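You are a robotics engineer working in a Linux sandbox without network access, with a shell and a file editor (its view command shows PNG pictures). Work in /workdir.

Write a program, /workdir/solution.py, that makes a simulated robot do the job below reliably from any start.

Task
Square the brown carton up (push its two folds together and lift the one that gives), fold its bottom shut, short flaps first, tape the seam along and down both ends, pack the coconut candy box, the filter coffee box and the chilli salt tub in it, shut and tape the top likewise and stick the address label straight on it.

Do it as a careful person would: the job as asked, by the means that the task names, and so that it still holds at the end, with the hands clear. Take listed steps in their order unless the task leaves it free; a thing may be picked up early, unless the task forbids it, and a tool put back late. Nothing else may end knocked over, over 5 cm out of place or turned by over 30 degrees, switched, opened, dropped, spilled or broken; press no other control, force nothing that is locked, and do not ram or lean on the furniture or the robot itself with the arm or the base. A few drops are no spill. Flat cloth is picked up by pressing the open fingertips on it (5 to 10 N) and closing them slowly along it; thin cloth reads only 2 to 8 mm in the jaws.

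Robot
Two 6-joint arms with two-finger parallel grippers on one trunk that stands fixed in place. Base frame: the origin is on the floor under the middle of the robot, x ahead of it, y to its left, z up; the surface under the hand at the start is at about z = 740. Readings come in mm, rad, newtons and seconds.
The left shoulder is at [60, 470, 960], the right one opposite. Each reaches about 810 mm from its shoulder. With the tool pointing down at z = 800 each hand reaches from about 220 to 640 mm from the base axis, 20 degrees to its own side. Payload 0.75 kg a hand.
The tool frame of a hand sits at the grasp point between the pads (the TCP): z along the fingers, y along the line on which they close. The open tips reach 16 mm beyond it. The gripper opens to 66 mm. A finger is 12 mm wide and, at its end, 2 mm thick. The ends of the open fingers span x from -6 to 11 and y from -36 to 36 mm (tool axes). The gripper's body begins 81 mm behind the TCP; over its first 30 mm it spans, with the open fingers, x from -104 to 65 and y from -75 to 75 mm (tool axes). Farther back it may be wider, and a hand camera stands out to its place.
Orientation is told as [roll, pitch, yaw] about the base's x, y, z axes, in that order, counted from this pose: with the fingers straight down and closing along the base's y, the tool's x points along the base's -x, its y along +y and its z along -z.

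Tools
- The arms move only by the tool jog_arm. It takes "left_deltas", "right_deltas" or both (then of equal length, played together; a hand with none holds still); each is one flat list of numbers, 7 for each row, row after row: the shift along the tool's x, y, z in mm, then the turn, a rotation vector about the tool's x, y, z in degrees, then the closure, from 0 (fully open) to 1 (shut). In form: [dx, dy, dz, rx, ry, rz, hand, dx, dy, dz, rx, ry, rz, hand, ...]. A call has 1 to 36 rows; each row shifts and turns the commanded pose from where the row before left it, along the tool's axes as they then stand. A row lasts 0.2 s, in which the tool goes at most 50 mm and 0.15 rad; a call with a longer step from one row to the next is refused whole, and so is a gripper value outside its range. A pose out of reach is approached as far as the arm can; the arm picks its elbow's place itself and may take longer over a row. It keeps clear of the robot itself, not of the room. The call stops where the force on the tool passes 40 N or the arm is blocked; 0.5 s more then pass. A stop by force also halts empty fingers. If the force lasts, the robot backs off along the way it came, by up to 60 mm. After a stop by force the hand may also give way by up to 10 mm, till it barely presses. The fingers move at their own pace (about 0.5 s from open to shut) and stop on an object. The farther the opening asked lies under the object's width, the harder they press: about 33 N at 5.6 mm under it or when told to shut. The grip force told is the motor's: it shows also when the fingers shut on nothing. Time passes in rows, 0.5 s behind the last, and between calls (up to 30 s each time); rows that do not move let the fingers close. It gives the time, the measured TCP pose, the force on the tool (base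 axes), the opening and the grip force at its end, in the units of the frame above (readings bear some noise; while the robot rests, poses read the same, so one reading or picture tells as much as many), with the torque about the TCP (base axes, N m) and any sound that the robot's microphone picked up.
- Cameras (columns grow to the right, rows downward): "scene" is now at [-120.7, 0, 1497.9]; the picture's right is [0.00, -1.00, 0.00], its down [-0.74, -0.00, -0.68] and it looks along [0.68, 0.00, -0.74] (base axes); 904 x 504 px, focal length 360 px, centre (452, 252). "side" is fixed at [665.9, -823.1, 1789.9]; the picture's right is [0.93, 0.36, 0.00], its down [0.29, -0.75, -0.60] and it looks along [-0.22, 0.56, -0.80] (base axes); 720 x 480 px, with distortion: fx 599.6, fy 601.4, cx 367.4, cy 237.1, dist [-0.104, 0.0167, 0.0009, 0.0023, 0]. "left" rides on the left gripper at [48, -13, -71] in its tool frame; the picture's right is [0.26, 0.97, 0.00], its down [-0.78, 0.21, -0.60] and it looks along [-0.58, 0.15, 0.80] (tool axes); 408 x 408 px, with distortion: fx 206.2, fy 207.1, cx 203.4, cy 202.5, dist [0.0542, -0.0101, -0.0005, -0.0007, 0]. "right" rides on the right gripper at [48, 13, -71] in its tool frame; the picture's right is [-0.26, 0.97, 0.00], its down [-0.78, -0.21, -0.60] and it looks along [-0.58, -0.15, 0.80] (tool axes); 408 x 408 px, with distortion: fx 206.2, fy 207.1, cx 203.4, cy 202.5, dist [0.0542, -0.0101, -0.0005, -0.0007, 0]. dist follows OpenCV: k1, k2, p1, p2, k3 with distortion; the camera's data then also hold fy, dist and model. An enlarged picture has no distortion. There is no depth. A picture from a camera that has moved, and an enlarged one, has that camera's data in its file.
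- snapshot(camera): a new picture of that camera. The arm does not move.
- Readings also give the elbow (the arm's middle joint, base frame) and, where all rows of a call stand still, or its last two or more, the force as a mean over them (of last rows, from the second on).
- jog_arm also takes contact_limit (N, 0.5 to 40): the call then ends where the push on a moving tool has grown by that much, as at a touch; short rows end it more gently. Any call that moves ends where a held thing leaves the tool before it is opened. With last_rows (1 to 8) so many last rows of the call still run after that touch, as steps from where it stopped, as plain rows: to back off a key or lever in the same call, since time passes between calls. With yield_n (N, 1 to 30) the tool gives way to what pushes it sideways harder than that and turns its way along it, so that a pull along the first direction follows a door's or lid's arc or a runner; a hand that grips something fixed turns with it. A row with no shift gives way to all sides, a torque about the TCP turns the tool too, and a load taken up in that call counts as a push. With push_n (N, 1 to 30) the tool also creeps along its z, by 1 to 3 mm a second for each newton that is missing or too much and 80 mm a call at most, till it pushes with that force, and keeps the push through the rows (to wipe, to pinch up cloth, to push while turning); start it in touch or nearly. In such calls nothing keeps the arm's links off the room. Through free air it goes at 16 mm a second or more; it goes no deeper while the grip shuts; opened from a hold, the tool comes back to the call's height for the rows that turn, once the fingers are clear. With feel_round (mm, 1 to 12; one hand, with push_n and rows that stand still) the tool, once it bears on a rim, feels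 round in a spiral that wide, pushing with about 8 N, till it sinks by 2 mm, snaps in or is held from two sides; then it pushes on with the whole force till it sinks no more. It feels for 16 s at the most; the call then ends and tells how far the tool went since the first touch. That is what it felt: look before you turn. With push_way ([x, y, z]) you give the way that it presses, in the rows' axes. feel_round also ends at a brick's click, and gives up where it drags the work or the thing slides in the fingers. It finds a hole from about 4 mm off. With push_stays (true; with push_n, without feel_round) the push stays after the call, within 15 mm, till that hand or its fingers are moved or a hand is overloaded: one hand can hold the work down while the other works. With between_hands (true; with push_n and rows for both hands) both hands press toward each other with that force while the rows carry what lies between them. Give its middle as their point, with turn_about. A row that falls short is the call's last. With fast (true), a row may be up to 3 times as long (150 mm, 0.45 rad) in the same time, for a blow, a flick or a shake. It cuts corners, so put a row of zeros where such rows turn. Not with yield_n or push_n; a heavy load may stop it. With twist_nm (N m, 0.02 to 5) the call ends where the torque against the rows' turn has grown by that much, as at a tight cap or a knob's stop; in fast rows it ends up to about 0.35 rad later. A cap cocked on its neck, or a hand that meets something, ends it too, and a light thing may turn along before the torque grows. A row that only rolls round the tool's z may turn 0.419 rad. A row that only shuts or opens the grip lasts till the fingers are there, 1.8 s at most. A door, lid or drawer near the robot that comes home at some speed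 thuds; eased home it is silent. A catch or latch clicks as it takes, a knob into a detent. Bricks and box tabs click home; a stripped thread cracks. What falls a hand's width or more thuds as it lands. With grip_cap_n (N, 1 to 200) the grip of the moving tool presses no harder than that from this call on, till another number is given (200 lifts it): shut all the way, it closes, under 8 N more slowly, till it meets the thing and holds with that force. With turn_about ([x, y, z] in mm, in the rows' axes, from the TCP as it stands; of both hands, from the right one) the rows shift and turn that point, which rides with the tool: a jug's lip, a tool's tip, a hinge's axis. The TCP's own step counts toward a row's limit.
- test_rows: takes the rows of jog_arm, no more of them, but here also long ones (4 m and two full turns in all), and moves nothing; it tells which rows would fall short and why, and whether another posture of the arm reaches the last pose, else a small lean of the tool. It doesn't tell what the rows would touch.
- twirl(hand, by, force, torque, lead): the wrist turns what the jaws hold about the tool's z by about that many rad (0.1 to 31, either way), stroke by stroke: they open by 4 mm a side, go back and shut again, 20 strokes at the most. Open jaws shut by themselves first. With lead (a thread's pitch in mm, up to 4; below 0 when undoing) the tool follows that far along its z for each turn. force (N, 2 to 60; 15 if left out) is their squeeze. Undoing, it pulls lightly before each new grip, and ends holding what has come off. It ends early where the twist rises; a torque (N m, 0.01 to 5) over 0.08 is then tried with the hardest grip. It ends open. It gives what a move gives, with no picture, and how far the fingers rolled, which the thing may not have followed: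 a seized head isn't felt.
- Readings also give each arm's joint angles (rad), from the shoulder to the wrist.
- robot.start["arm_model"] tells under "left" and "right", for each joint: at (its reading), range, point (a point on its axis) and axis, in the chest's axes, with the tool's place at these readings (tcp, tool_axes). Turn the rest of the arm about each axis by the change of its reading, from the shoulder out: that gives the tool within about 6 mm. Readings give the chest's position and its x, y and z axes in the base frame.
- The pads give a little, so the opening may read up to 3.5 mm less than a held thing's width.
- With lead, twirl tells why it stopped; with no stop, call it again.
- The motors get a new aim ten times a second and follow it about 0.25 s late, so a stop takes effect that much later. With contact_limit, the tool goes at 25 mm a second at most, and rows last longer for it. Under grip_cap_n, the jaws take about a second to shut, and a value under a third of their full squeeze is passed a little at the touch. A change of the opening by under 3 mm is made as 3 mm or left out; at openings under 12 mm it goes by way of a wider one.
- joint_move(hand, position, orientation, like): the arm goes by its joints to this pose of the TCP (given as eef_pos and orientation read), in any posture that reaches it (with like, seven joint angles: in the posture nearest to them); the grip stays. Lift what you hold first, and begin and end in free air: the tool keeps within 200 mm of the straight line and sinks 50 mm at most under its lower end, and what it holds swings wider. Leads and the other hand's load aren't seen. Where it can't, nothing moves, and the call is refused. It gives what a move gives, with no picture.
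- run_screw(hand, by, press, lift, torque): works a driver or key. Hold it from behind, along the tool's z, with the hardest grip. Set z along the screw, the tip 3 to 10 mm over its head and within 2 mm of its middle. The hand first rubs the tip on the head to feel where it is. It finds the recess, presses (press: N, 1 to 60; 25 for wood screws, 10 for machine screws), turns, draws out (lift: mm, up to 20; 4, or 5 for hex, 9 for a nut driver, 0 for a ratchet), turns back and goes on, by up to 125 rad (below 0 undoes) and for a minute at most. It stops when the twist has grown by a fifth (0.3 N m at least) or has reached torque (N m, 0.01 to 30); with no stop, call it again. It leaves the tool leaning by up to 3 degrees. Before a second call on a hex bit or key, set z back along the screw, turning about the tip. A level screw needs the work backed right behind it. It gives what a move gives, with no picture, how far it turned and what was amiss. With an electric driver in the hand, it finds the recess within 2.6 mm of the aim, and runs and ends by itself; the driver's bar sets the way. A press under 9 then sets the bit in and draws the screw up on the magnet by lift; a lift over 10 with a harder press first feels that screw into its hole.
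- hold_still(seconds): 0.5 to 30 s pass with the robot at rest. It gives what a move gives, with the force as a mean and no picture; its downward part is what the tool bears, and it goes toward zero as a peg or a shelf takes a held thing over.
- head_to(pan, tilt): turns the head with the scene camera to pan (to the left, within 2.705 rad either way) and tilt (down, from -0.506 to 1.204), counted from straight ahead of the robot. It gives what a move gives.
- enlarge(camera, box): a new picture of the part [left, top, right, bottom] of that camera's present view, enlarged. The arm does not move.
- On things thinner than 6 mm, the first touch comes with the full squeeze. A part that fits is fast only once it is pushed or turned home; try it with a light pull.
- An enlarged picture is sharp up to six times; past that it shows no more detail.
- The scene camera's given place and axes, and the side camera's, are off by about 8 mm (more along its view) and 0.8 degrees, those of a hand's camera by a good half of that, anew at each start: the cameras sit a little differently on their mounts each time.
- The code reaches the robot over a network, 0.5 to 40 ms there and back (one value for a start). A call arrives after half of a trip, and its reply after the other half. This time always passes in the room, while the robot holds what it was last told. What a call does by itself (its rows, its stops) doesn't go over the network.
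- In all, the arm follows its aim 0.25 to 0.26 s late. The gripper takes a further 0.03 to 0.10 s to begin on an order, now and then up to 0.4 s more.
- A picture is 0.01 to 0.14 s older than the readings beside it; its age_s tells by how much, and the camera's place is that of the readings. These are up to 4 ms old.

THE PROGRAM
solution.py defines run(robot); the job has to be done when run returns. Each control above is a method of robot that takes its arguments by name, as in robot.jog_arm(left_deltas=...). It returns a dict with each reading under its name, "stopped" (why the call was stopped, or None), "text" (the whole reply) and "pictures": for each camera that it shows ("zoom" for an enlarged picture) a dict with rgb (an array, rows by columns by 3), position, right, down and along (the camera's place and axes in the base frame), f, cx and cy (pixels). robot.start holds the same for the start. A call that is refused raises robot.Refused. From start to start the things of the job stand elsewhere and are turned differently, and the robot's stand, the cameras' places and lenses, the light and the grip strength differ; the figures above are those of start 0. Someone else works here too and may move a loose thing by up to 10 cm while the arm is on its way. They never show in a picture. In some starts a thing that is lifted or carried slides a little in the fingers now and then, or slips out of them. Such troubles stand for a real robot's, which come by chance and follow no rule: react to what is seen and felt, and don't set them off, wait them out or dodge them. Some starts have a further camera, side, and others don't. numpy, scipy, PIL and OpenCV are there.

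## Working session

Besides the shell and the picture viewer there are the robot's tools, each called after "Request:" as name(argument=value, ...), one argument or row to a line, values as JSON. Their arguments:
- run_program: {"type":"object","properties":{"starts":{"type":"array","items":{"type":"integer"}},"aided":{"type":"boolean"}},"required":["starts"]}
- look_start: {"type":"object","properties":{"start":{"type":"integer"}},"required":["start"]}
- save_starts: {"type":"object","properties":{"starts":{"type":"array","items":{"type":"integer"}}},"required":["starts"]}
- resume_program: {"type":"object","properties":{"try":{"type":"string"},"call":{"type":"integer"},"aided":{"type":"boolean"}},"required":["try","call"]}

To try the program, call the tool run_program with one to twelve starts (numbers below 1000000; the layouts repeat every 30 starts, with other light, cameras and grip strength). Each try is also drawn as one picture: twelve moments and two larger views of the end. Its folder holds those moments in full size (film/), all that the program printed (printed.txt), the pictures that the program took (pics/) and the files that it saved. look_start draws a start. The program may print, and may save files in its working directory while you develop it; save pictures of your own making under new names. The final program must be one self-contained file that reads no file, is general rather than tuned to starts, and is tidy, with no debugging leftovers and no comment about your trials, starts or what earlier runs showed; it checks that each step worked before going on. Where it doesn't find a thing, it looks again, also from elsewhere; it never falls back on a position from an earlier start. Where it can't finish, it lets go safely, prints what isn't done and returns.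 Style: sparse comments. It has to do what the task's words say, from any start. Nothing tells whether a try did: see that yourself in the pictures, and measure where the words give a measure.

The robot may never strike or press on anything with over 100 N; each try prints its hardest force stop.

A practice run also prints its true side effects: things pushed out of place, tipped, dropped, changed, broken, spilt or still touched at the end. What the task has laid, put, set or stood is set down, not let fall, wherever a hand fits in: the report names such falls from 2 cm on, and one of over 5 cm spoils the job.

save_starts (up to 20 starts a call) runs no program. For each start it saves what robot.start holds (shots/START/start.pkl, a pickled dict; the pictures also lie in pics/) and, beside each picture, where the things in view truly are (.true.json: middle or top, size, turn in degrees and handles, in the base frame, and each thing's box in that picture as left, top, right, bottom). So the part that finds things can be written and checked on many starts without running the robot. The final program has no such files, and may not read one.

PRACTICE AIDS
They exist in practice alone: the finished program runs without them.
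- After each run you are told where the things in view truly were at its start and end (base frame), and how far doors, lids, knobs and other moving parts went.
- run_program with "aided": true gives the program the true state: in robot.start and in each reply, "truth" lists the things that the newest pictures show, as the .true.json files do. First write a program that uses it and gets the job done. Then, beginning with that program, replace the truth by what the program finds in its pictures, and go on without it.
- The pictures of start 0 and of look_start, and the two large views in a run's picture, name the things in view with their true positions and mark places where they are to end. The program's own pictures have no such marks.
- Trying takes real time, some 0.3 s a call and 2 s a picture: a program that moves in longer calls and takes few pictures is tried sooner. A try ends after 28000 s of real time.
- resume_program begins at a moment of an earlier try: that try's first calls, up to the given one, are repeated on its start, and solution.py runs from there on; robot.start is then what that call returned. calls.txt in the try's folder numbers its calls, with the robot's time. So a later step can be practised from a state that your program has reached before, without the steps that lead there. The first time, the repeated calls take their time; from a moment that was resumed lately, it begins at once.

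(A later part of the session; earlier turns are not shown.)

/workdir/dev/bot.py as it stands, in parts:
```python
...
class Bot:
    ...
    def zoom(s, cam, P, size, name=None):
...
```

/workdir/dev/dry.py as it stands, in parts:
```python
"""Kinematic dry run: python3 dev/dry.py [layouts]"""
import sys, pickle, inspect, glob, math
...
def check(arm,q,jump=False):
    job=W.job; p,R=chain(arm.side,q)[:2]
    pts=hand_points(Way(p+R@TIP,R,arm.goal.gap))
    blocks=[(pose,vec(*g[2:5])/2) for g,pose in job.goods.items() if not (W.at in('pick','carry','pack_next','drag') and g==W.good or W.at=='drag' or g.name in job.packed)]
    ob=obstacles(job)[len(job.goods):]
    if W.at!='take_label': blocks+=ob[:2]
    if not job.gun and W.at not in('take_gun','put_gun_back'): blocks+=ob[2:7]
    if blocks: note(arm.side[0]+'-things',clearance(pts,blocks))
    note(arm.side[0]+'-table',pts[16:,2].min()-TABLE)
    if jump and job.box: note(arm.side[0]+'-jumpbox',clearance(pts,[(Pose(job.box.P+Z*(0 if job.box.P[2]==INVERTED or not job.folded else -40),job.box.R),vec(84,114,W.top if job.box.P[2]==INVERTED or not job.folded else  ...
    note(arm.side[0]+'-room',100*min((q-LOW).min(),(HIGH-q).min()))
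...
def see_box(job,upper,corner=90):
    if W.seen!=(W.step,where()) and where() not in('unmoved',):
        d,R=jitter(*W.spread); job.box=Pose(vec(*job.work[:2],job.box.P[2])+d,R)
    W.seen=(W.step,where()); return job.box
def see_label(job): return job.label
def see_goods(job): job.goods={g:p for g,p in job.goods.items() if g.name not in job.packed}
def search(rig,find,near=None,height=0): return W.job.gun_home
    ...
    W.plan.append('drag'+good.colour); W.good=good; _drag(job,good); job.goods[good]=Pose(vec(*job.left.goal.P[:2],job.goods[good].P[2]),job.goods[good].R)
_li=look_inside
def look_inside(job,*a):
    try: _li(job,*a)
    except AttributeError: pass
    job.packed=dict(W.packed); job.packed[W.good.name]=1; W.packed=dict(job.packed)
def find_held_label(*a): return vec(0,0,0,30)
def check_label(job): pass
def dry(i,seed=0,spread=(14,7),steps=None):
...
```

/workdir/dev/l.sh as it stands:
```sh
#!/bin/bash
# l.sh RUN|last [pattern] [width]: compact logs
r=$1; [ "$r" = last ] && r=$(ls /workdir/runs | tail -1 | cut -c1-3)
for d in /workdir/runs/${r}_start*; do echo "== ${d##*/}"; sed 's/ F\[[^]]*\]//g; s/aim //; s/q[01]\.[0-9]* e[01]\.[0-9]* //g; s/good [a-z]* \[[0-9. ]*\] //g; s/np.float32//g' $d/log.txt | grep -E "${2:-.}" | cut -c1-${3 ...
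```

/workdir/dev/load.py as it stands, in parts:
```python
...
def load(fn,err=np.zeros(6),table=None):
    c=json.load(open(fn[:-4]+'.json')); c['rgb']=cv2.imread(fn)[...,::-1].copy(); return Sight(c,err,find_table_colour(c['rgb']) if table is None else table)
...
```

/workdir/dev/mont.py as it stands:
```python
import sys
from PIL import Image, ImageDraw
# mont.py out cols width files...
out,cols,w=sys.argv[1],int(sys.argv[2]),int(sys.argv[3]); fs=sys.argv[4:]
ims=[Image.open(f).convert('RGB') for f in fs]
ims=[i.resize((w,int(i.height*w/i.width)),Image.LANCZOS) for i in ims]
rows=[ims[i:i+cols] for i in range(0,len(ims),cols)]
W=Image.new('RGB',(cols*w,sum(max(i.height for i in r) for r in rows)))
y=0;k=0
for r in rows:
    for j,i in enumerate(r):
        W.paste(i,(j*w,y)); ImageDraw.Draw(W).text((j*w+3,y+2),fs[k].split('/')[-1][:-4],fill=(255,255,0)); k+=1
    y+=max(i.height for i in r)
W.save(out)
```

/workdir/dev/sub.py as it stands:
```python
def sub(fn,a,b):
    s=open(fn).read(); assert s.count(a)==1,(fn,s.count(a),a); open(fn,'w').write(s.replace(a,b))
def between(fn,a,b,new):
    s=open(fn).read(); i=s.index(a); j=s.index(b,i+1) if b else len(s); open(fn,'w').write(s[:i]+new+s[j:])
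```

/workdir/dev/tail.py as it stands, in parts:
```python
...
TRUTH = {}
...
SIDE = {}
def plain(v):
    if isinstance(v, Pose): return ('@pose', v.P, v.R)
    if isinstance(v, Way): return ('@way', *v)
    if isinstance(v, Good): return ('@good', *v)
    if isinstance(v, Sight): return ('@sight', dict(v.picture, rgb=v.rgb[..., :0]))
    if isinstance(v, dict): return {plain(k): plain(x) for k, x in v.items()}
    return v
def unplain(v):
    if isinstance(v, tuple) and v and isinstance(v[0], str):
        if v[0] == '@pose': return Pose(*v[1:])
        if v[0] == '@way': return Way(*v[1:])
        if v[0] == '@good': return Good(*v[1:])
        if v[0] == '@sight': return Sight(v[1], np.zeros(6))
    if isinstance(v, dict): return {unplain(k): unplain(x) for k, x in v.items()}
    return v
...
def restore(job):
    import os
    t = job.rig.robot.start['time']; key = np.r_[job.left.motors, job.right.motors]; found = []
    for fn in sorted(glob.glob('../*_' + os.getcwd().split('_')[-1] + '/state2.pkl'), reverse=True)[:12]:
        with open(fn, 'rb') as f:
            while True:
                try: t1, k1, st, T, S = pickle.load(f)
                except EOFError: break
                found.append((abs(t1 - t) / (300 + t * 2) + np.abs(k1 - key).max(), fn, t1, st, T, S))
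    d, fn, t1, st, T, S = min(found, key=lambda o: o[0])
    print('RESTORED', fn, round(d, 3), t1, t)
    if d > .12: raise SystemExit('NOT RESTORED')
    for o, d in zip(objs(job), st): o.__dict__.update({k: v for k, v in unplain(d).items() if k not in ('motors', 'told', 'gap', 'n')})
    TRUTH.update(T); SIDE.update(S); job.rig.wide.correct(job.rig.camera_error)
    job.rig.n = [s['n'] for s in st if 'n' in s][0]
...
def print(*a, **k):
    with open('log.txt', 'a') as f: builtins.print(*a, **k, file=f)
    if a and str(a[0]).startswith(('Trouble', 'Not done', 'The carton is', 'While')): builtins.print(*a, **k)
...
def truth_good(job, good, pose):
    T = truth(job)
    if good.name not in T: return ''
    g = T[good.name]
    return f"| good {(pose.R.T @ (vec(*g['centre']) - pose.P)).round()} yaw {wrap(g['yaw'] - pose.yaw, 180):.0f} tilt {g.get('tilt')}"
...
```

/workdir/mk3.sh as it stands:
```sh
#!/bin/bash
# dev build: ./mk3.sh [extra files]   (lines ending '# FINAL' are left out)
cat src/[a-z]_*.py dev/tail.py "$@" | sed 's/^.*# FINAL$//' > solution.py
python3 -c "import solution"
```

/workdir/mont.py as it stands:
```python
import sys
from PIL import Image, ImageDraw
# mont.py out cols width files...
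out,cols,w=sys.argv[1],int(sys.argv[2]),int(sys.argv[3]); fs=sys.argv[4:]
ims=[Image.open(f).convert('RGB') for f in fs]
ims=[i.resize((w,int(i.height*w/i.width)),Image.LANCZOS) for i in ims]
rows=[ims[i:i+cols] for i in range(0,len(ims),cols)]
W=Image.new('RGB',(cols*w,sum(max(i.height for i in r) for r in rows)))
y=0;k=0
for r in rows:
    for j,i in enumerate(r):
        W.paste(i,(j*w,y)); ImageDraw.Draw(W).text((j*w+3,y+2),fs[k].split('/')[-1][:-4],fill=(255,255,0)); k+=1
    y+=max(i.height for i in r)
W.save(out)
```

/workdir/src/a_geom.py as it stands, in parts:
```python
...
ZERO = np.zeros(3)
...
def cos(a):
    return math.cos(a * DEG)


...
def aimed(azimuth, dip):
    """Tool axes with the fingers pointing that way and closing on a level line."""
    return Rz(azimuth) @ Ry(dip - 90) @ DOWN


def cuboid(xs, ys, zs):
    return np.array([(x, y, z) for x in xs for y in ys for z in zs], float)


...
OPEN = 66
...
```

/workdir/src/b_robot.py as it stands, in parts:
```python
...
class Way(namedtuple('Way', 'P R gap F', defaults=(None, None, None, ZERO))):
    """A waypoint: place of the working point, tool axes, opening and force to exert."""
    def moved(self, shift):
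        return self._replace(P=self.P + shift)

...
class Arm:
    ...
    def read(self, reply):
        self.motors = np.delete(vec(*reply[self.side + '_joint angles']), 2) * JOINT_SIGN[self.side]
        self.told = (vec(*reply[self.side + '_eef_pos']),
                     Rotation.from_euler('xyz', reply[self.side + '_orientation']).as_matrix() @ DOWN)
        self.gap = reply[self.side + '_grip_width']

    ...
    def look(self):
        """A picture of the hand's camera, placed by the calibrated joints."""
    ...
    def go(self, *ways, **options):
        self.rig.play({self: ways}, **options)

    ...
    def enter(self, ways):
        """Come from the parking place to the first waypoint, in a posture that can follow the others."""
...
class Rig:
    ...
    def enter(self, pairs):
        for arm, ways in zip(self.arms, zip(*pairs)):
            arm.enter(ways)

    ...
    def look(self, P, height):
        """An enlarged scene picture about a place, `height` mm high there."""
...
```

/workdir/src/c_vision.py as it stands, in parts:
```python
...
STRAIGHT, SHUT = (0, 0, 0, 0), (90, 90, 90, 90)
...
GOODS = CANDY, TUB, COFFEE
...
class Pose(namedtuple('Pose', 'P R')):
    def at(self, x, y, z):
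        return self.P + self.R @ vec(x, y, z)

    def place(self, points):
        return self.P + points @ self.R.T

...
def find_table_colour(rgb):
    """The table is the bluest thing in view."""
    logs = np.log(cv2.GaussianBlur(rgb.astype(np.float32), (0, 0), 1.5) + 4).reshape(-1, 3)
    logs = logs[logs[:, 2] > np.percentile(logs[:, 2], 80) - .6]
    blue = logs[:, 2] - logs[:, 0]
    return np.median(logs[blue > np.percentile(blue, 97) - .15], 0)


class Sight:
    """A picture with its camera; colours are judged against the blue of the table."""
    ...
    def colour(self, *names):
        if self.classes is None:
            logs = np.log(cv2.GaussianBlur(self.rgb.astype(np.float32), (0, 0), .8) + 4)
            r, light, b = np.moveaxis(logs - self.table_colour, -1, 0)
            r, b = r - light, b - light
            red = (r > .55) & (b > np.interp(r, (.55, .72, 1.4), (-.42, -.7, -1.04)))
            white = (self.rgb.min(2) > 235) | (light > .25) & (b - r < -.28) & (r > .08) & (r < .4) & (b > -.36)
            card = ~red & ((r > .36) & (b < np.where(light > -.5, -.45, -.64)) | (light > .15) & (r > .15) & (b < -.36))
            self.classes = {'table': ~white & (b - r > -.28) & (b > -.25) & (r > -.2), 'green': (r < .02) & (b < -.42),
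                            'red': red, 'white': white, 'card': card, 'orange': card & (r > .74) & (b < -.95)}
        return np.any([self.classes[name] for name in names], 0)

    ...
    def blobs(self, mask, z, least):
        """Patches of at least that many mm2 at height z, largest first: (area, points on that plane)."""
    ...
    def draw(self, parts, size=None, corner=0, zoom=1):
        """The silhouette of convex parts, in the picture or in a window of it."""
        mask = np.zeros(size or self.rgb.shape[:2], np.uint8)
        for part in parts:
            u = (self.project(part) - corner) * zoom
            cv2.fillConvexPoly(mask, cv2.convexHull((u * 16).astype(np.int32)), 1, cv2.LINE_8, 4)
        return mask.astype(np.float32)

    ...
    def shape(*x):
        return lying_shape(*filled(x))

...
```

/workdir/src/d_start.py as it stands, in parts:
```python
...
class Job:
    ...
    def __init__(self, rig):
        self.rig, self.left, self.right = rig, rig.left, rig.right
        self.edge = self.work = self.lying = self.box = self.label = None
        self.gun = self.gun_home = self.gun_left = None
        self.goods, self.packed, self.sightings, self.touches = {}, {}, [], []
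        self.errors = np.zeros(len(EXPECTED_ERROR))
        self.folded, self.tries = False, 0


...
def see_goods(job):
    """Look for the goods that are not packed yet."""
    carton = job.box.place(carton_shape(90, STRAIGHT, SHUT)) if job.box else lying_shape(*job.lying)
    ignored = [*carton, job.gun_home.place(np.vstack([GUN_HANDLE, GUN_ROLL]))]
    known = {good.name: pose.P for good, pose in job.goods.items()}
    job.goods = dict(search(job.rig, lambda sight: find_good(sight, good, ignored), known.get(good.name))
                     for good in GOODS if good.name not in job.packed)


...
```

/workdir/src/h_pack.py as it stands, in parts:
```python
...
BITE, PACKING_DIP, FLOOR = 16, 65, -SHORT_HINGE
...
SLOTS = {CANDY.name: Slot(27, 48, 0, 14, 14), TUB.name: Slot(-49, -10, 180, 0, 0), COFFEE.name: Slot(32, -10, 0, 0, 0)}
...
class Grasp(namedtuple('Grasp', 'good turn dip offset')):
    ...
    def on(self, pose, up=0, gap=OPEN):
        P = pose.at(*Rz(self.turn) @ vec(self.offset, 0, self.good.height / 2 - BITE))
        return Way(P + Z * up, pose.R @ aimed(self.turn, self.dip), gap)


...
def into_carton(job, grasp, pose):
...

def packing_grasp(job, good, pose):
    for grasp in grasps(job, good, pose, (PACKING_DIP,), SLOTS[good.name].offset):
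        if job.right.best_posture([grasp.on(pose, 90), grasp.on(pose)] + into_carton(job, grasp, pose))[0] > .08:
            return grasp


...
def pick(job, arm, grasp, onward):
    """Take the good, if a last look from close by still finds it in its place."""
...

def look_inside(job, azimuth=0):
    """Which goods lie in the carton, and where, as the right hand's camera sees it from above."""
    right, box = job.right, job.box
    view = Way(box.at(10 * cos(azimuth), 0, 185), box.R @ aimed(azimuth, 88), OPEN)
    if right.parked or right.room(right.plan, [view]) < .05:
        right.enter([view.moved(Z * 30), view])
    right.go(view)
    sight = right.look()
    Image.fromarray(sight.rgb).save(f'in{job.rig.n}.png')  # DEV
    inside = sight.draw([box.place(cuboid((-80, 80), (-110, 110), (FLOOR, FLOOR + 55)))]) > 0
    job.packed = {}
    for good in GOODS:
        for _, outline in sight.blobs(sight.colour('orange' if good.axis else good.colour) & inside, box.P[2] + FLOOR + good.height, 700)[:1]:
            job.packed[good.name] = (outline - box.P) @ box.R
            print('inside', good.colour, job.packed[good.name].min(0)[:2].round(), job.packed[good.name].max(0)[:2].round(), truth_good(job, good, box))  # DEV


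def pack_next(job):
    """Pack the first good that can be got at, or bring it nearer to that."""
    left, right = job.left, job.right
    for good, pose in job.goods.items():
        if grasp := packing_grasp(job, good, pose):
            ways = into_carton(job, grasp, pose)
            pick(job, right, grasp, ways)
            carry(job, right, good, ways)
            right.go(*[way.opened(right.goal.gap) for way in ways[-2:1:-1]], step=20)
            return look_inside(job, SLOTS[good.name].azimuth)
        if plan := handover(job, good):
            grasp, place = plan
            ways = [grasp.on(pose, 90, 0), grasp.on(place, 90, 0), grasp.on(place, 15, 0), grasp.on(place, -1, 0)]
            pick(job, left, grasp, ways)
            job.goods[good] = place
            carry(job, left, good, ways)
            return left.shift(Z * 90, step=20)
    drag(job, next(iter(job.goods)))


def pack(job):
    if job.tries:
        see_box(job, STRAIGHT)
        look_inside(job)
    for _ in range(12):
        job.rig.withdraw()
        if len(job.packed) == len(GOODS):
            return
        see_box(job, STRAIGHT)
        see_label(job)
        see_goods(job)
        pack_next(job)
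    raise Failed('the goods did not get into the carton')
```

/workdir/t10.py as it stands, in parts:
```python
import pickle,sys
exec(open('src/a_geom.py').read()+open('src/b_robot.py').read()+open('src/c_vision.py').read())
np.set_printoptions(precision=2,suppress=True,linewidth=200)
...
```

View /workdir/v/a.png

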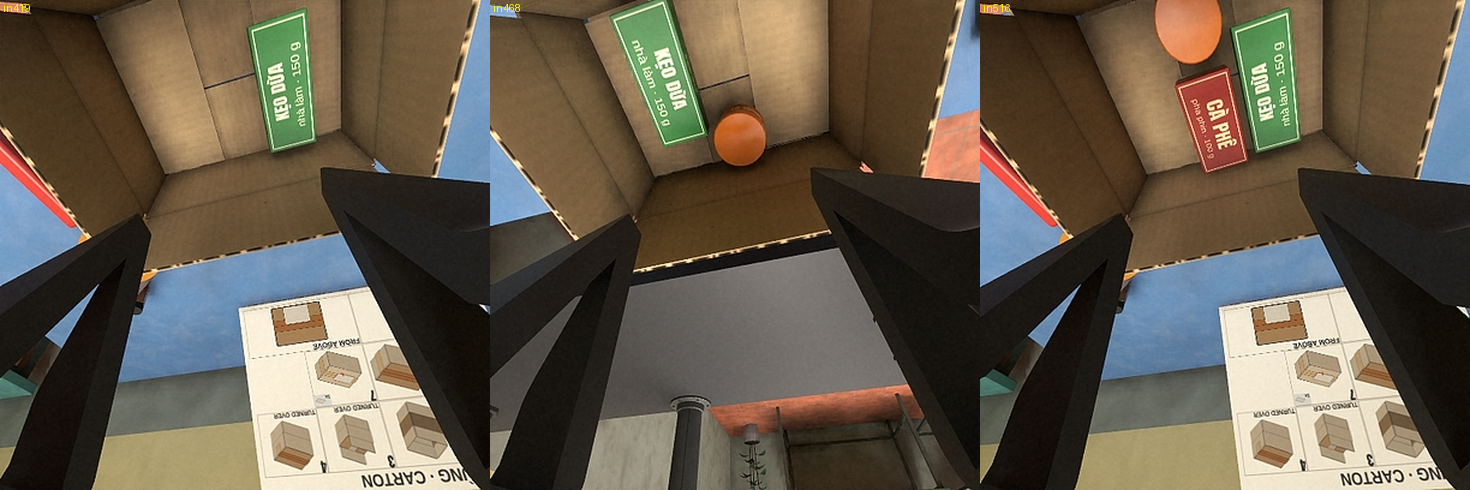

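```bash
cd /workdir; cat > /tmp/f.py <<'E'
import sys, glob, json
src=''.join(open(f).read() for f in sorted(glob.glob('/workdir/src/[a-z]_*.py')))
exec('\n'.join(l if not l.endswith('# DEV') else '' for l in src.split('\n')))
from PIL import Image
tc=find_table_colour(np.array(Image.open('runs/082_start18/pics/000_right.png').convert('RGB')))
for k,(fn,pts) in enumerate([('in468',{'tub':(250,140),'wall':(260,190),'floor':(290,80),'lw':(60,100)}),('in516',{'tub':(208,20),'tub2':(215,45),'coffee':(220,150),'wall':(260,190),'lw':(60,100),'floor':(150,80)})]):
    rgb=np.array(Image.open(f'runs/084_start18/{fn}.png').convert('RGB')); print(rgb.shape)
    logs=np.log(cv2.GaussianBlur(rgb.astype(np.float32),(0,0),1.5)+4)-tc
    for n,(x,y) in pts.items():
        x,y=int(x*rgb.shape[1]/490),int(y*rgb.shape[1]/490); r,g,b=logs[y,x]; print(fn,n,rgb[y,x],round(r-g,2),round(b-g,2),round(g,2))
    s=Sight(dict(rgb=rgb,f=1,cx=0,cy=0,right=X,down=Y,along=Z,position=ZERO),np.zeros(6),tc)
    out=np.zeros_like(rgb)
    for n,c in (('card',(150,110,60)),('red',(255,0,0)),('orange',(255,160,0)),('green',(0,255,0)),('table',(0,0,255)),('white',(255,255,255))): out[s.colour(n)]=c
    Image.fromarray(out).save(f'v/d{k}.png')
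E
python3 /tmp/f.py; python3 mont.py v/a.png 2 400 v/d0.png v/d1.png
```

```text
(408, 408, 3)
in468 tub [178  92  43] 0.89 -0.9 -0.28
in468 wall [74 47 22] 0.66 -0.89 -0.91
in468 floor [180 147 102] 0.46 -0.55 0.15
in468 lw [117  93  61] 0.48 -0.61 -0.28
(408, 408, 3)
in516 tub [214 137  95] 0.69 -0.55 0.09
in516 tub2 [231 133  76] 0.79 -0.74 0.08
in516 coffee [208 126 106] 0.83 -0.4 -0.2
in516 wall [101  77  51] 0.51 -0.59 -0.45
in516 lw [69 48 28] 0.6 -0.73 -0.88
in516 floor [153 121  86] 0.48 -0.55 -0.02
```

View /workdir/v/a.png

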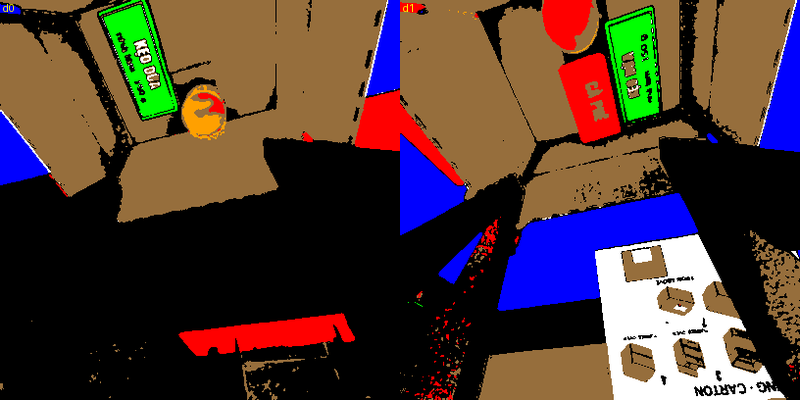

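```bash
cd /workdir; cat > /tmp/p.py <<'E'
import sys; sys.path.insert(0,'dev')
from sub import *
sub('src/c_vision.py',"""'orange': card & (r > .74) & (b < -.95)}""","""'orange': card & (r > .74) & (b < -.95),
                            'warm': r + b / 2 > .32}""")
between('src/h_pack.py','def look_inside(','def pack_next','''def look_inside(job, good):
    """Count the good as packed if the carton shows more of its colour from above than the others account for."""
    right, box, azimuth = job.right, job.box, SLOTS[good.name].azimuth
    view = Way(box.at(15 * cos(azimuth), 0, 180), box.R @ aimed(azimuth, 103), OPEN)
    if right.parked:
        right.enter([view.moved(Z * 20), view])
    right.go(view)
    sight = right.look()
    Image.fromarray(sight.rgb).save(f'in{job.rig.n}.png')  # DEV

    def colour(g):
        return 'green' if g.colour == 'green' else 'warm'

    def top(g):
        return g.length * g.width * (math.pi / 4 if g.axis == 'z' else 1)

    inside = sight.draw([box.place(cuboid((-80, 80), (-110, 110), (FLOOR, FLOOR + 55)))]) > 0
    shown = sum(area for area, _ in sight.blobs(sight.colour(colour(good)) & inside, box.P[2] + FLOOR + 40, 300))
    print('inside', good.colour, round(shown), [round(top(g)) for g in job.packed + [good]], truth_good(job, good, box))  # DEV
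    if shown > sum(top(g) for g in job.packed if colour(g) == colour(good)) + .4 * top(good):
        job.packed.append(good)
    job.carried = None


''')
sub('src/h_pack.py',"""            pick(job, right, grasp, ways)
            carry""","""            pick(job, right, grasp, ways)
            job.carried = good
            carry""")
sub('src/h_pack.py',"return look_inside(job, SLOTS[good.name].azimuth)","return look_inside(job, good)")
sub('src/h_pack.py',"""    if job.tries:
        see_box(job, STRAIGHT)
        look_inside(job)
""","""    if job.carried:
        see_box(job, STRAIGHT)
        look_inside(job, job.carried)
""")
sub('src/h_pack.py',"[grasp.on(pose, 90), grasp.on(pose)] + into_carton(job, grasp, pose))[0] > .08:","[grasp.on(pose, 90), grasp.on(pose)] + into_carton(job, grasp, pose) + [looking_in(job, good)])[0] > .08:")
sub('src/h_pack.py',"""    right, box, azimuth = job.right, job.box, SLOTS[good.name].azimuth
    view = Way(box.at(15 * cos(azimuth), 0, 180), box.R @ aimed(azimuth, 103), OPEN)
""","""    right, box, view = job.right, job.box, looking_in(job, good)
""")
sub('src/h_pack.py',"def packing_grasp(","""def looking_in(job, good):
    azimuth = SLOTS[good.name].azimuth
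    return Way(job.box.at(15 * cos(azimuth), 0, 180), job.box.R @ aimed(azimuth, 103), OPEN)


def packing_grasp(""")
sub('src/h_pack.py',"pick(job, right, grasp, ways)","pick(job, right, grasp, ways + [looking_in(job, good)])")
sub('src/d_start.py',"self.gun = self.gun_home = self.gun_left = None\n        self.goods, self.packed, self.sightings, self.touches = {}, {}, [], []","self.gun = self.gun_home = self.gun_left = self.carried = None\n        self.goods, self.packed, self.sightings, self.touches = {}, [], [], []")
sub('src/d_start.py',"for good in GOODS if good.name not in job.packed)","for good in GOODS if all(good.name != other.name for other in job.packed))")
between('dev/dry.py','_li=look_inside','def find_held_label','''_li=look_inside
def look_inside(job,good):
    try: _li(job,good)
    except AttributeError: pass
    job.packed.append(good); job.carried=None
''')
sub('dev/dry.py',"or g.name in job.packed)]","or g in job.packed)]")
sub('dev/dry.py',"if g.name not in job.packed}","if g not in job.packed}")
sub('dev/tail.py',"    if isinstance(v, dict): return {plain(k)","    if isinstance(v, list): return [plain(x) for x in v]\n    if isinstance(v, dict): return {plain(k)")
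sub('dev/tail.py',"    if isinstance(v, dict): return {unplain(k)","    if isinstance(v, list): return [unplain(x) for x in v]\n    if isinstance(v, dict): return {unplain(k)")
sub('dev/tail.py',"    TRUTH.update(T); SIDE.update(S);","    job.packed = job.packed or []; TRUTH.update(T); SIDE.update(S);")
E
python3 /tmp/p.py; ./mk3.sh; python3 dev/dry.py 0 5 18 11| cut -c1-300
```

```text
0 | 5turn_over.turn_over.r-things=1 | 6pack.withdraw.r-room=2 | 6pack.withdraw/jump.r-room=2 | ['lgreen', 'rgreen', 'lcard', 'rcard', 'lred', 'rred']
5 | 1square_up.square.l-things=3 | 6pack.withdraw.r-room=4 | 6pack.withdraw/jump.r-room=4 | ['lgreen', 'rgreen', 'lcard', 'rcard', 'rred']
18 | ['lgreen', 'rgreen', 'lcard', 'rcard', 'lred', 'rred']
11 | 4tape.stroke.r-room=-2 | ['lgreen', 'rgreen', 'lcard', 'rcard', 'lred', 'rred']
```

Request:
resume_program(
  try="082_start18",
  call=342,
  aided=true,
)

```text
start 18: the program ran to its end; ended at 919 s after 406 calls; force stops 0; side effects: none; picture: runs/085_start18/film.png
truly, at the start (base frame, mm): brown carton middle [450.0, -20.0, 742.0], turned -90.0 degrees; coconut candy box middle [326.0, 271.0, 757.0], turned -58.0 degrees; brown carton inside top [405.0, -20.0, 823.0], turned -90.0 degrees; filter coffee box middle [436.0, 320.0, 760.0], turned 79.0 degrees; chilli salt tub middle [445.0, 226.0, 763.0], turned -90.0 degrees; address label middle [555.0, 260.0, 815.0], turned -90.0 degrees; brown carton left bottom flap middle [363.0, 10.0, 748.0], turned to 0.0 degrees (shut 90.0, open 0.0); brown carton front bottom flap middle [359.0, -20.0, 742.0], turned to 0.0 degrees (shut 90.0, open 0.0); brown carton left wall middle [450.0, 10.0, 748.0], turned to 2.0 degrees (shut 90.0, open 0.0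); brown carton back bottom flap middle [359.0, -180.0, 751.0], turned to 0.0 degrees (shut 90.0, open 0.0); label feeder middle [581.0, 260.0, 777.0], turned -90.0 degrees; brown carton back wall middle [450.0, -180.0, 751.0], turned to 178.0 degrees (shut 90.0, open 0.0); brown carton right bottom flap middle [363.0, -210.0, 745.0], turned to -0.0 degrees (shut 90.0, open 0.0); brown carton left top flap middle [537.0, 10.0, 748.0], turned to 0.0 degrees (shut 90.0, open 0.0); brown carton front top flap middle [541.0, -20.0, 742.0], turned to 0.0 degrees (shut 90.0, open 0.0); brown carton right wall middle [450.0, -210.0, 745.0], turned to 2.0 degrees (shut 90.0, open 0.0)
truly, at the end (base frame, mm): brown carton middle [434.0, -215.0, 792.0], turned -90.0 degrees; coconut candy box middle [368.0, -163.0, 764.0], turned 1.0 degrees; brown carton inside top [352.0, -215.0, 748.0], turned -90.0 degrees; filter coffee box middle [386.0, -223.0, 765.0], turned 2.0 degrees; chilli salt tub middle [300.0, -222.0, 768.0], turned 62.0 degrees; address label middle [321.0, -216.0, 845.0], turned -178.0 degrees; brown carton right top flap middle [353.0, -285.0, 839.0], turned to 90.0 degrees (shut 90.0, open 0.0); brown carton front top flap middle [393.0, -215.0, 843.0], turned to 90.3 degrees (shut 90.0, open 0.0); brown carton back top flap middle [311.0, -213.0, 843.0], turned to 90.3 degrees (shut 90.0, open 0.0); brown carton right wall middle [352.0, -326.0, 792.0], turned to 90.6 degrees (shut 90.0, open 0.0); red tape gun middle [472.0, -440.0, 769.0], turned 10.0 degrees; brown carton left top flap middle [351.0, -143.0, 839.0], turned to 90.0 degrees (shut 90.0, open 0.0)
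truly, parts that move: brown carton left bottom flap turns from 90 (shut) to 0 (open) degrees: 0 at the start, 0 to 90 on the way, 89.7 at the end; brown carton front bottom flap turns from 90 (shut) to 0 (open) degrees: 0 at the start, 0 to 90.3 on the way, 90 at the end; brown carton left wall turns from 90 (shut) to 0 (open) degrees: 2 at the start, 2 to 90.7 on the way, 90.6 at the end; brown carton back bottom flap turns from 90 (shut) to 0 (open) degrees: 0 at the start, 0 to 90.3 on the way, 90 at the end; brown carton back wall turns from 90 (shut) to 0 (open) degrees: 178 at the start, 89.3 to 178 on the way, 89.4 at the end; brown carton right bottom flap turns from 90 (shut) to 0 (open) degrees: -0 at the start, -0 to 90.6 on the way, 89.7 at the end; brown carton left top flap turns from 90 (shut) to 0 (open) degrees: 0 at the start, 0 to 105.8 on the way, 90 at the end; brown carton front top flap turns from 90 (shut) to 0 (open) degrees: 0 at the start, -0.3 to 90.3 on the way, 90.3 at the end
Trouble taping the top: joint_move was refused: it found no way there; nothing moved.
The carton is packed, taped and labelled.
```

```bash
cd /workdir; dev/l.sh last | grep -vE '^(box|hover|close|gripped|carried)'
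```

```text
== 085_start18
RESTORED ../082_start18/state2.pkl 0.004 418.1 417.6
STOP 364 stopped in row 4 (left hand): the held thing left the tool; the commanded pose is now the measured one
inside green 3891 [5500] | good [15 51 -30] yaw 1 tilt 0
inside card 1739 [5500, 2290] | good [-53 -9 -25] yaw 62 tilt 5
inside red 7496 [5500, 2290, 4680] | good [33 -9 -28] yaw 1 tilt 4
MARK pack 495 t 589
shorts l [-2 -1 -2] w61 r [-1 0 -2] w61 | true [356 -221 792] 1.0 tilt 90 wall 90.7 bot [90, 90, 90, 90] top [1, 104, 0, 103]
crease l [3 0 2] w61 r [-2 -3 -3] w19 | true [356 -220 793] 1.0 tilt 90 wall 90.7 bot [90, 90, 90, 90] top [1, 59, 0, 154]
pin l [-1 -2 -5] w40 r [1 1 -1] w0 | true [356 -220 792] 1.0 tilt 90 wall 90.7 bot [90, 90, 90, 90] top [1, 105, 0, 87]
far l [-2 -2 -6] w41 r [-7 1 -1] w0 | true [356 -220 792] 1.0 tilt 90 wall 90.7 bot [90, 90, 90, 90] top [1, 106, 90, 90]
near l [5 1 0] w66 r [-6 0 -1] w0 | true [356 -220 792] 1.0 tilt 90 wall 90.7 bot [90, 90, 90, 90] top [90, 90, 90, 90]
held l [6 1 1] w66 r [-1 0 -3] w0 | true [356 -220 792] 1.0 tilt 90 wall 90.7 bot [90, 90, 90, 90] top [90, 90, 90, 90]
MARK shut 541 t 660
held gun [-22 1.9 -3.6] 0.97 [-88.6 -36.7 215.7] | true roller in tool [-84.6 -32.1 214.8] turn [0.6 -21.5 -2]
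held gun [3.8 3 -5.7] 0.91 [9.2 -37 232.9] | true roller in tool [14.2 -33.3 233.9] turn [0.6 4.4 0.1]
held gun [24 9 -7.2] 0.94 [88 -36.7 219.2] | true roller in tool [91.2 -33.1 218.5] turn [0.5 24.2 -0.7]
MARK gun 564 t 686
[0.01, 0.02, 0.02, 0.02, 0.02, 0.02, 0.02]
on [-2 0 63] lag [-1 -2 0] w22 true [-1 0 66] psi 40 tilt 0 box [-2 -2 -2] ['rip']
at [-2 -70 63] lag [-2 -1 -3] w22 true [-4 -64 66] psi 41 tilt -0 box [-2 -2 -2] ['rip, rip']
[0.64, 0.63, 0.62, 0.62, 0.61, 0.62, 0.63]
Trouble taping the top: joint_move was refused: it found no way there; nothing moved.
  FAILED call 580 t 703 l [7 -2 -10] w66 r [-1 1 2] w22 ['snap'] | true [356 -220 792] 1.0 tilt 90 wall 90.6 bot [90, 90, 90, 90] top [90, 90, 90, 90] ['run_tape:1459', 'enter:324', 'jump:284']
laid l [7 -1 -11] w66 r [4 -1 3] w22 [471 -440 770]
back [-2.164 -1.139 0] 0.25
held gun [-24.2 -0.8 -4.8] 0.97 [-96.9 -36.6 209.9] | true roller in tool [-89.2 -32.3 210.6] turn [-0.2 -23.7 2.5]
held gun [14 3 -6.2] 0.88 [48.9 -36.9 226.6] | true roller in tool [44.8 -32 229.6] turn [0.3 12.3 -1.7]
MARK gun 616 t 745
[0.63, 0.63, 0.62, 0.62, 0.62, 0.62, 0.62]
on [-2 95 -12] lag [0 1 -1] w23 true [7 126 -13] psi 10 tilt 2 box [-2 -2 -2] ['rip']
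at [-2 95 60] lag [7 -11 1] w23 true [17 115 63] psi 15 tilt 3 box [-2 -2 -2] ['rip, snap, rip, rip']
on [-2 60 67] lag [-2 -1 0] w22 true [6 65 66] psi 26 tilt 2 box [-2 -2 -2] ['snap, rip']
at [-2 95 67] lag [2 -1 0] w22 true [10 99 66] psi 26 tilt 2 box [-2 -2 -2] ['rip']
at [-2 -138 67] lag [-7 -7 -10] w22 true [-2 -139 56] psi 30 tilt 1 box [-2 -2 -2] ['rip, rip, rip, rip']
on [-2 -118 34] lag [-3 1 5] w23 true [4 -126 20] psi 59 tilt 3 box [-2 -2 -2] ['rip']
at [-2 -118 60] lag [-2 0 1] w23 true [4 -127 41] psi 58 tilt 3 box [-2 -2 -2] ['rip']
at [-2 -118 -2] lag [1 3 7] w23 true [8 -126 -15] psi 59 tilt 3 box [-2 0 -2] ['rip, snap, rip']
at [-2 -118 -2] lag [-1 8 8] w23 true [7 -130 -10] psi 37 tilt 3 box [-2 0 -2] ['snap']
off [-2 -245 18] lag [1 3 -1] w23 true [6 -265 7] psi 24 tilt 3 box [-2 0 -2] 
laid l [6 -1 -11] w1 r [4 0 2] w22 [472 -439 770]
back [-1.195 -0.1743 0] 0.5
[0.66, 0.65, 0.65, 0.63, 0.64, 0.63, 0.62, 0.62, 0.61, 0.62, 0.62, 0.61, 0.62, 0.62, 0.63, 0.63, 0.65]
[0.22, 0.16, 0.13, 0.12]
[0.4, 0.38, 0.4, 0.38]
MARK tape 689 t 837
label share 0.84
pinch l [2 -1 5] w2 r [4 -2 -9] w66 | label [3 -1 4] yaw 0 tilt 0
held label [-2.8 1 1 19.5] 0.97
| label [5 1 38] yaw 1 tilt 25
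laid l [1 -1 -3] w0 r [0 -2 -2] w36 | label [4 3 7] yaw 2 tilt 1
relift l [0 0 -4] w0 r [-1 -2 -2] w36 | label [3 1 36] yaw 1 tilt 24
dab l [2 0 1] w0 r [-1 0 -2] w36 | label [3 4 8] yaw 2 tilt 6
dab l [2 -1 1] w0 r [-1 0 0] w36 | label [4 3 9] yaw 1 tilt 8
dab l [1 1 -2] w12 r [-2 -1 -2] w35 | label [0 3 -3] yaw 1 tilt 0
wiped l [-1 -2 1] w66 r [0 -1 -1] w16 | label [0 3 -3] yaw 1 tilt 0 | true [352 -214 792] 0.0 tilt 90 
wiped l [-1 -2 1] w66 r [-1 -1 -1] w56 | label [0 3 -3] yaw 1 tilt 0 | true [352 -214 792] 0.0 tilt 90 
label at [5.4 0.3 0] 2.7 | label [2 6 -3] yaw 2 tilt 0
MARK stick_label 748 t 919
The carton is packed, taped and labelled.
```

```bash
cd /workdir; ls runs/085_start18/*.png; python3 mont.py v/a.png 2 740 runs/085_start18/endc.png runs/085_start18/bc.png runs/085_start18/fail581c.png $(ls runs/085_start18/pics/*zoom.png | awk -F/ '$4>"685" && $4<"760"' | head -0) ; grep -n "enlarge" runs/085_start18/calls.txt | tail -30 | tr '\n' ';'
```

```text
runs/085_start18/bc.png
runs/085_start18/endc.png
runs/085_start18/endi.png
runs/085_start18/fail581c.png
runs/085_start18/fail581i.png
runs/085_start18/film.png
runs/085_start18/in395.png
runs/085_start18/in444.png
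runs/085_start18/in491.png
554:554 674.9 s enlarge;558:558 679.9 s enlarge;562:562 685.3 s enlarge;565:565 686.4 s enlarge;577:577 698.9 s enlarge;581:581 703.4 s enlarge;582:582 703.8 s enlarge;588:588 715.0 s enlarge;591:591 718.4 s enlarge;598:598 726.2 s enlarge;600:600 726.4 s enlarge;604:604 730.5 s enlarge;609:609 739.2 s enlarge;613:613 744.1 s enlarge;616:616 745.3 s enlarge;674:674 822.5 s enlarge;683:683 836.2 s enlarge;685:685 836.3 s enlarge;686:686 836.4 s enlarge;687:687 836.4 s enlarge;693:693 844.6 s enlarge;695:695 844.8 s enlarge;700:700 851.6 s enlarge;706:706 862.9 s enlarge;708:708 863.1 s enlarge;710:710 863.2 s enlarge;741:741 917.3 s enlarge;743:743 917.5 s enlarge;745:745 917.6 s enlarge;746:746 918.0 s enlarge;
```

View /workdir/v/a.png

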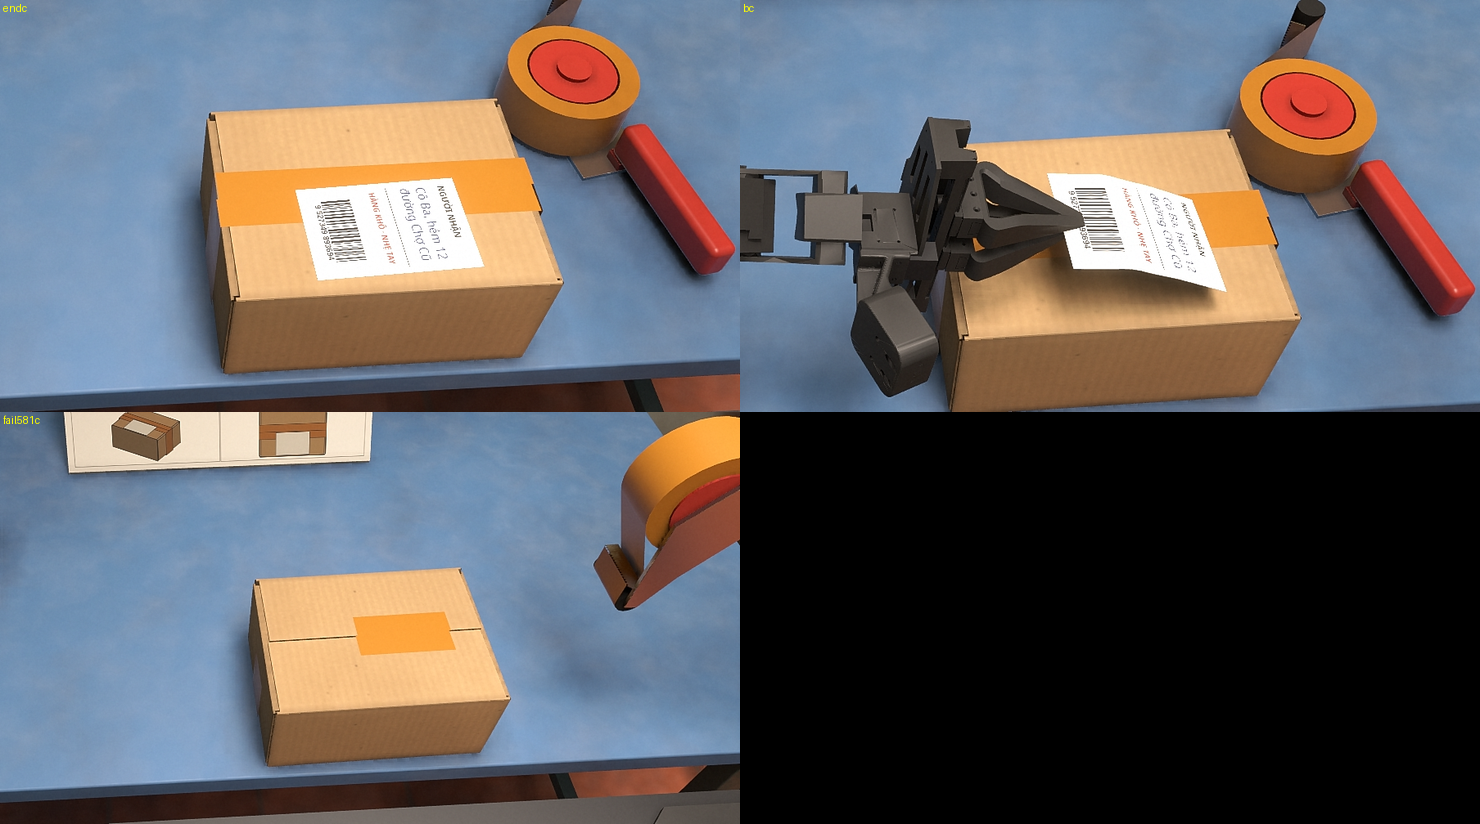

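View /workdir/runs/085_start18/film.png

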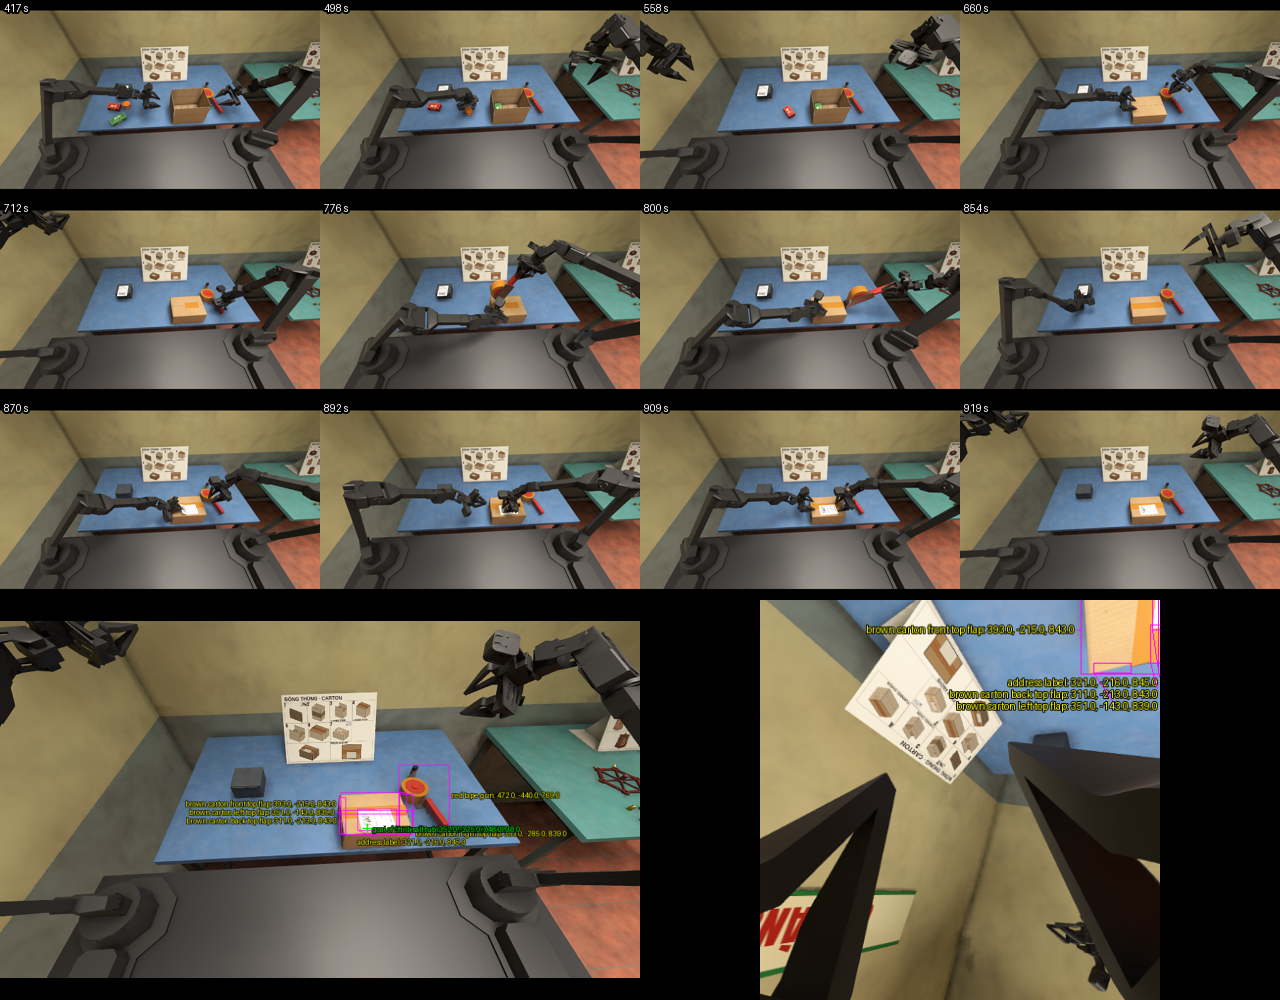

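```bash
cd /workdir; ls v | head -50; ls runs/085_start18/pics | grep zoom | tail -22 | tr '\n' ' '; python3 - <<'E'
import json,glob
for f in sorted(glob.glob('/workdir/runs/085_start18/pics/*zoom.json'))[-14:]:
    print(f[-14:], json.load(open(f))['position'])
E
```

```text
a.png
anch.pkl
b.png
c0.png
c1.png
c2.png
c3.png
d0.png
d1.png
d10.png
d11.png
d2.png
d3.png
d4.png
d5.png
d6.png
d7.png
d8.png
d9.png
gun0.png
gun1.png
gun2.png
m0.png
m1.png
obs.pkl
730_zoom.json 730_zoom.png 736_zoom.json 736_zoom.png 738_zoom.json 738_zoom.png 743_zoom.json 743_zoom.png 749_zoom.json 749_zoom.png 751_zoom.json 751_zoom.png 753_zoom.json 753_zoom.png 784_zoom.json 784_zoom.png 786_zoom.json 786_zoom.png 788_zoom.json 788_zoom.png 789_zoom.json 789_zoom.png /726_zoom.json [-123.2, -5.0, 1494.5]
/728_zoom.json [-123.2, -5.0, 1494.5]
/729_zoom.json [334.5, 64.9, 863.1]
/730_zoom.json [348.7, -509.0, 870.0]
/736_zoom.json [-123.2, -5.0, 1494.5]
/738_zoom.json [-123.2, -5.0, 1494.5]
/743_zoom.json [-123.2, -5.0, 1494.5]
/749_zoom.json [-123.2, -5.0, 1494.5]
/751_zoom.json [-123.2, -5.0, 1494.5]
/753_zoom.json [-123.2, -5.0, 1494.5]
/784_zoom.json [-123.2, -5.0, 1494.5]
/786_zoom.json [-123.2, -5.0, 1494.5]
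/788_zoom.json [-123.2, -5.0, 1494.5]
/789_zoom.json [342.0, -590.4, 1507.9]
```

```bash
cd /workdir; python3 mont.py v/a.png 3 480 runs/085_start18/pics/729_zoom.png runs/085_start18/pics/730_zoom.png runs/085_start18/endi.png
```

```text
(no output)
```

View /workdir/v/a.png

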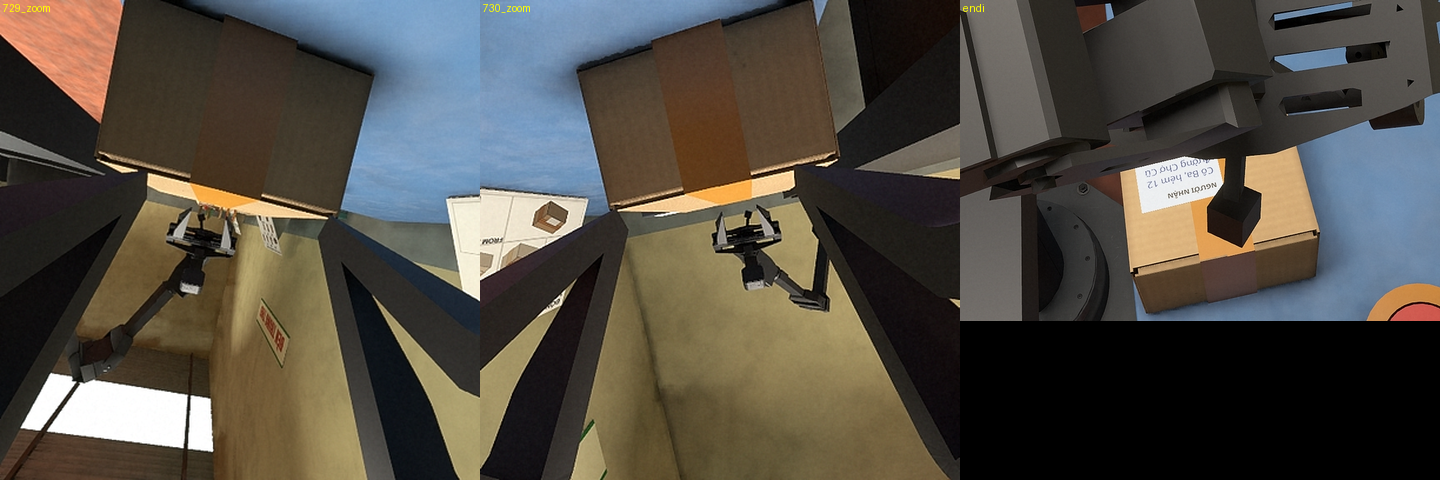

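```bash
cd /workdir; sed -n 320,326p runs/085_start18/solution.py; sed -n 576,583p runs/085_start18/calls.txt; sed -n 133,143p runs/082_start3/calls.txt; grep -l "refused" runs/0[6-8]*/log.txt runs/0[6-8]*/printed.txt 2>/dev/null
```

```text
        room, q = self.best_posture(ways)
        if room < 0:
            raise Failed(f'the {self.side} arm has no way through {[w.P.round().tolist() for w in ways]}')
        self.park()
        self.jump(np.r_[PARKED, q[3:]])
        self.jump(q)
        self.go(ways[0])
576 698.9 s jog_arm
577 698.9 s enlarge
578 701.6 s jog_arm
579 703.4 s joint_move
580 703.4 s snapshot
581 703.4 s enlarge
582 703.8 s enlarge
583 706.6 s jog_arm
133 163.4 s enlarge
134 163.8 s snapshot
135 164.9 s hold_still
136 164.9 s enlarge
137 165.1 s snapshot
138 167.2 s jog_arm
139 168.3 s joint_move
140 171.2 s joint_move
141 172.8 s joint_move
142 174.0 s jog_arm
143 174.1 s snapshot
runs/068_start17/log.txt
runs/082_start3/log.txt
runs/085_start18/log.txt
runs/068_start17/printed.txt
runs/082_start3/printed.txt
runs/085_start18/printed.txt
```

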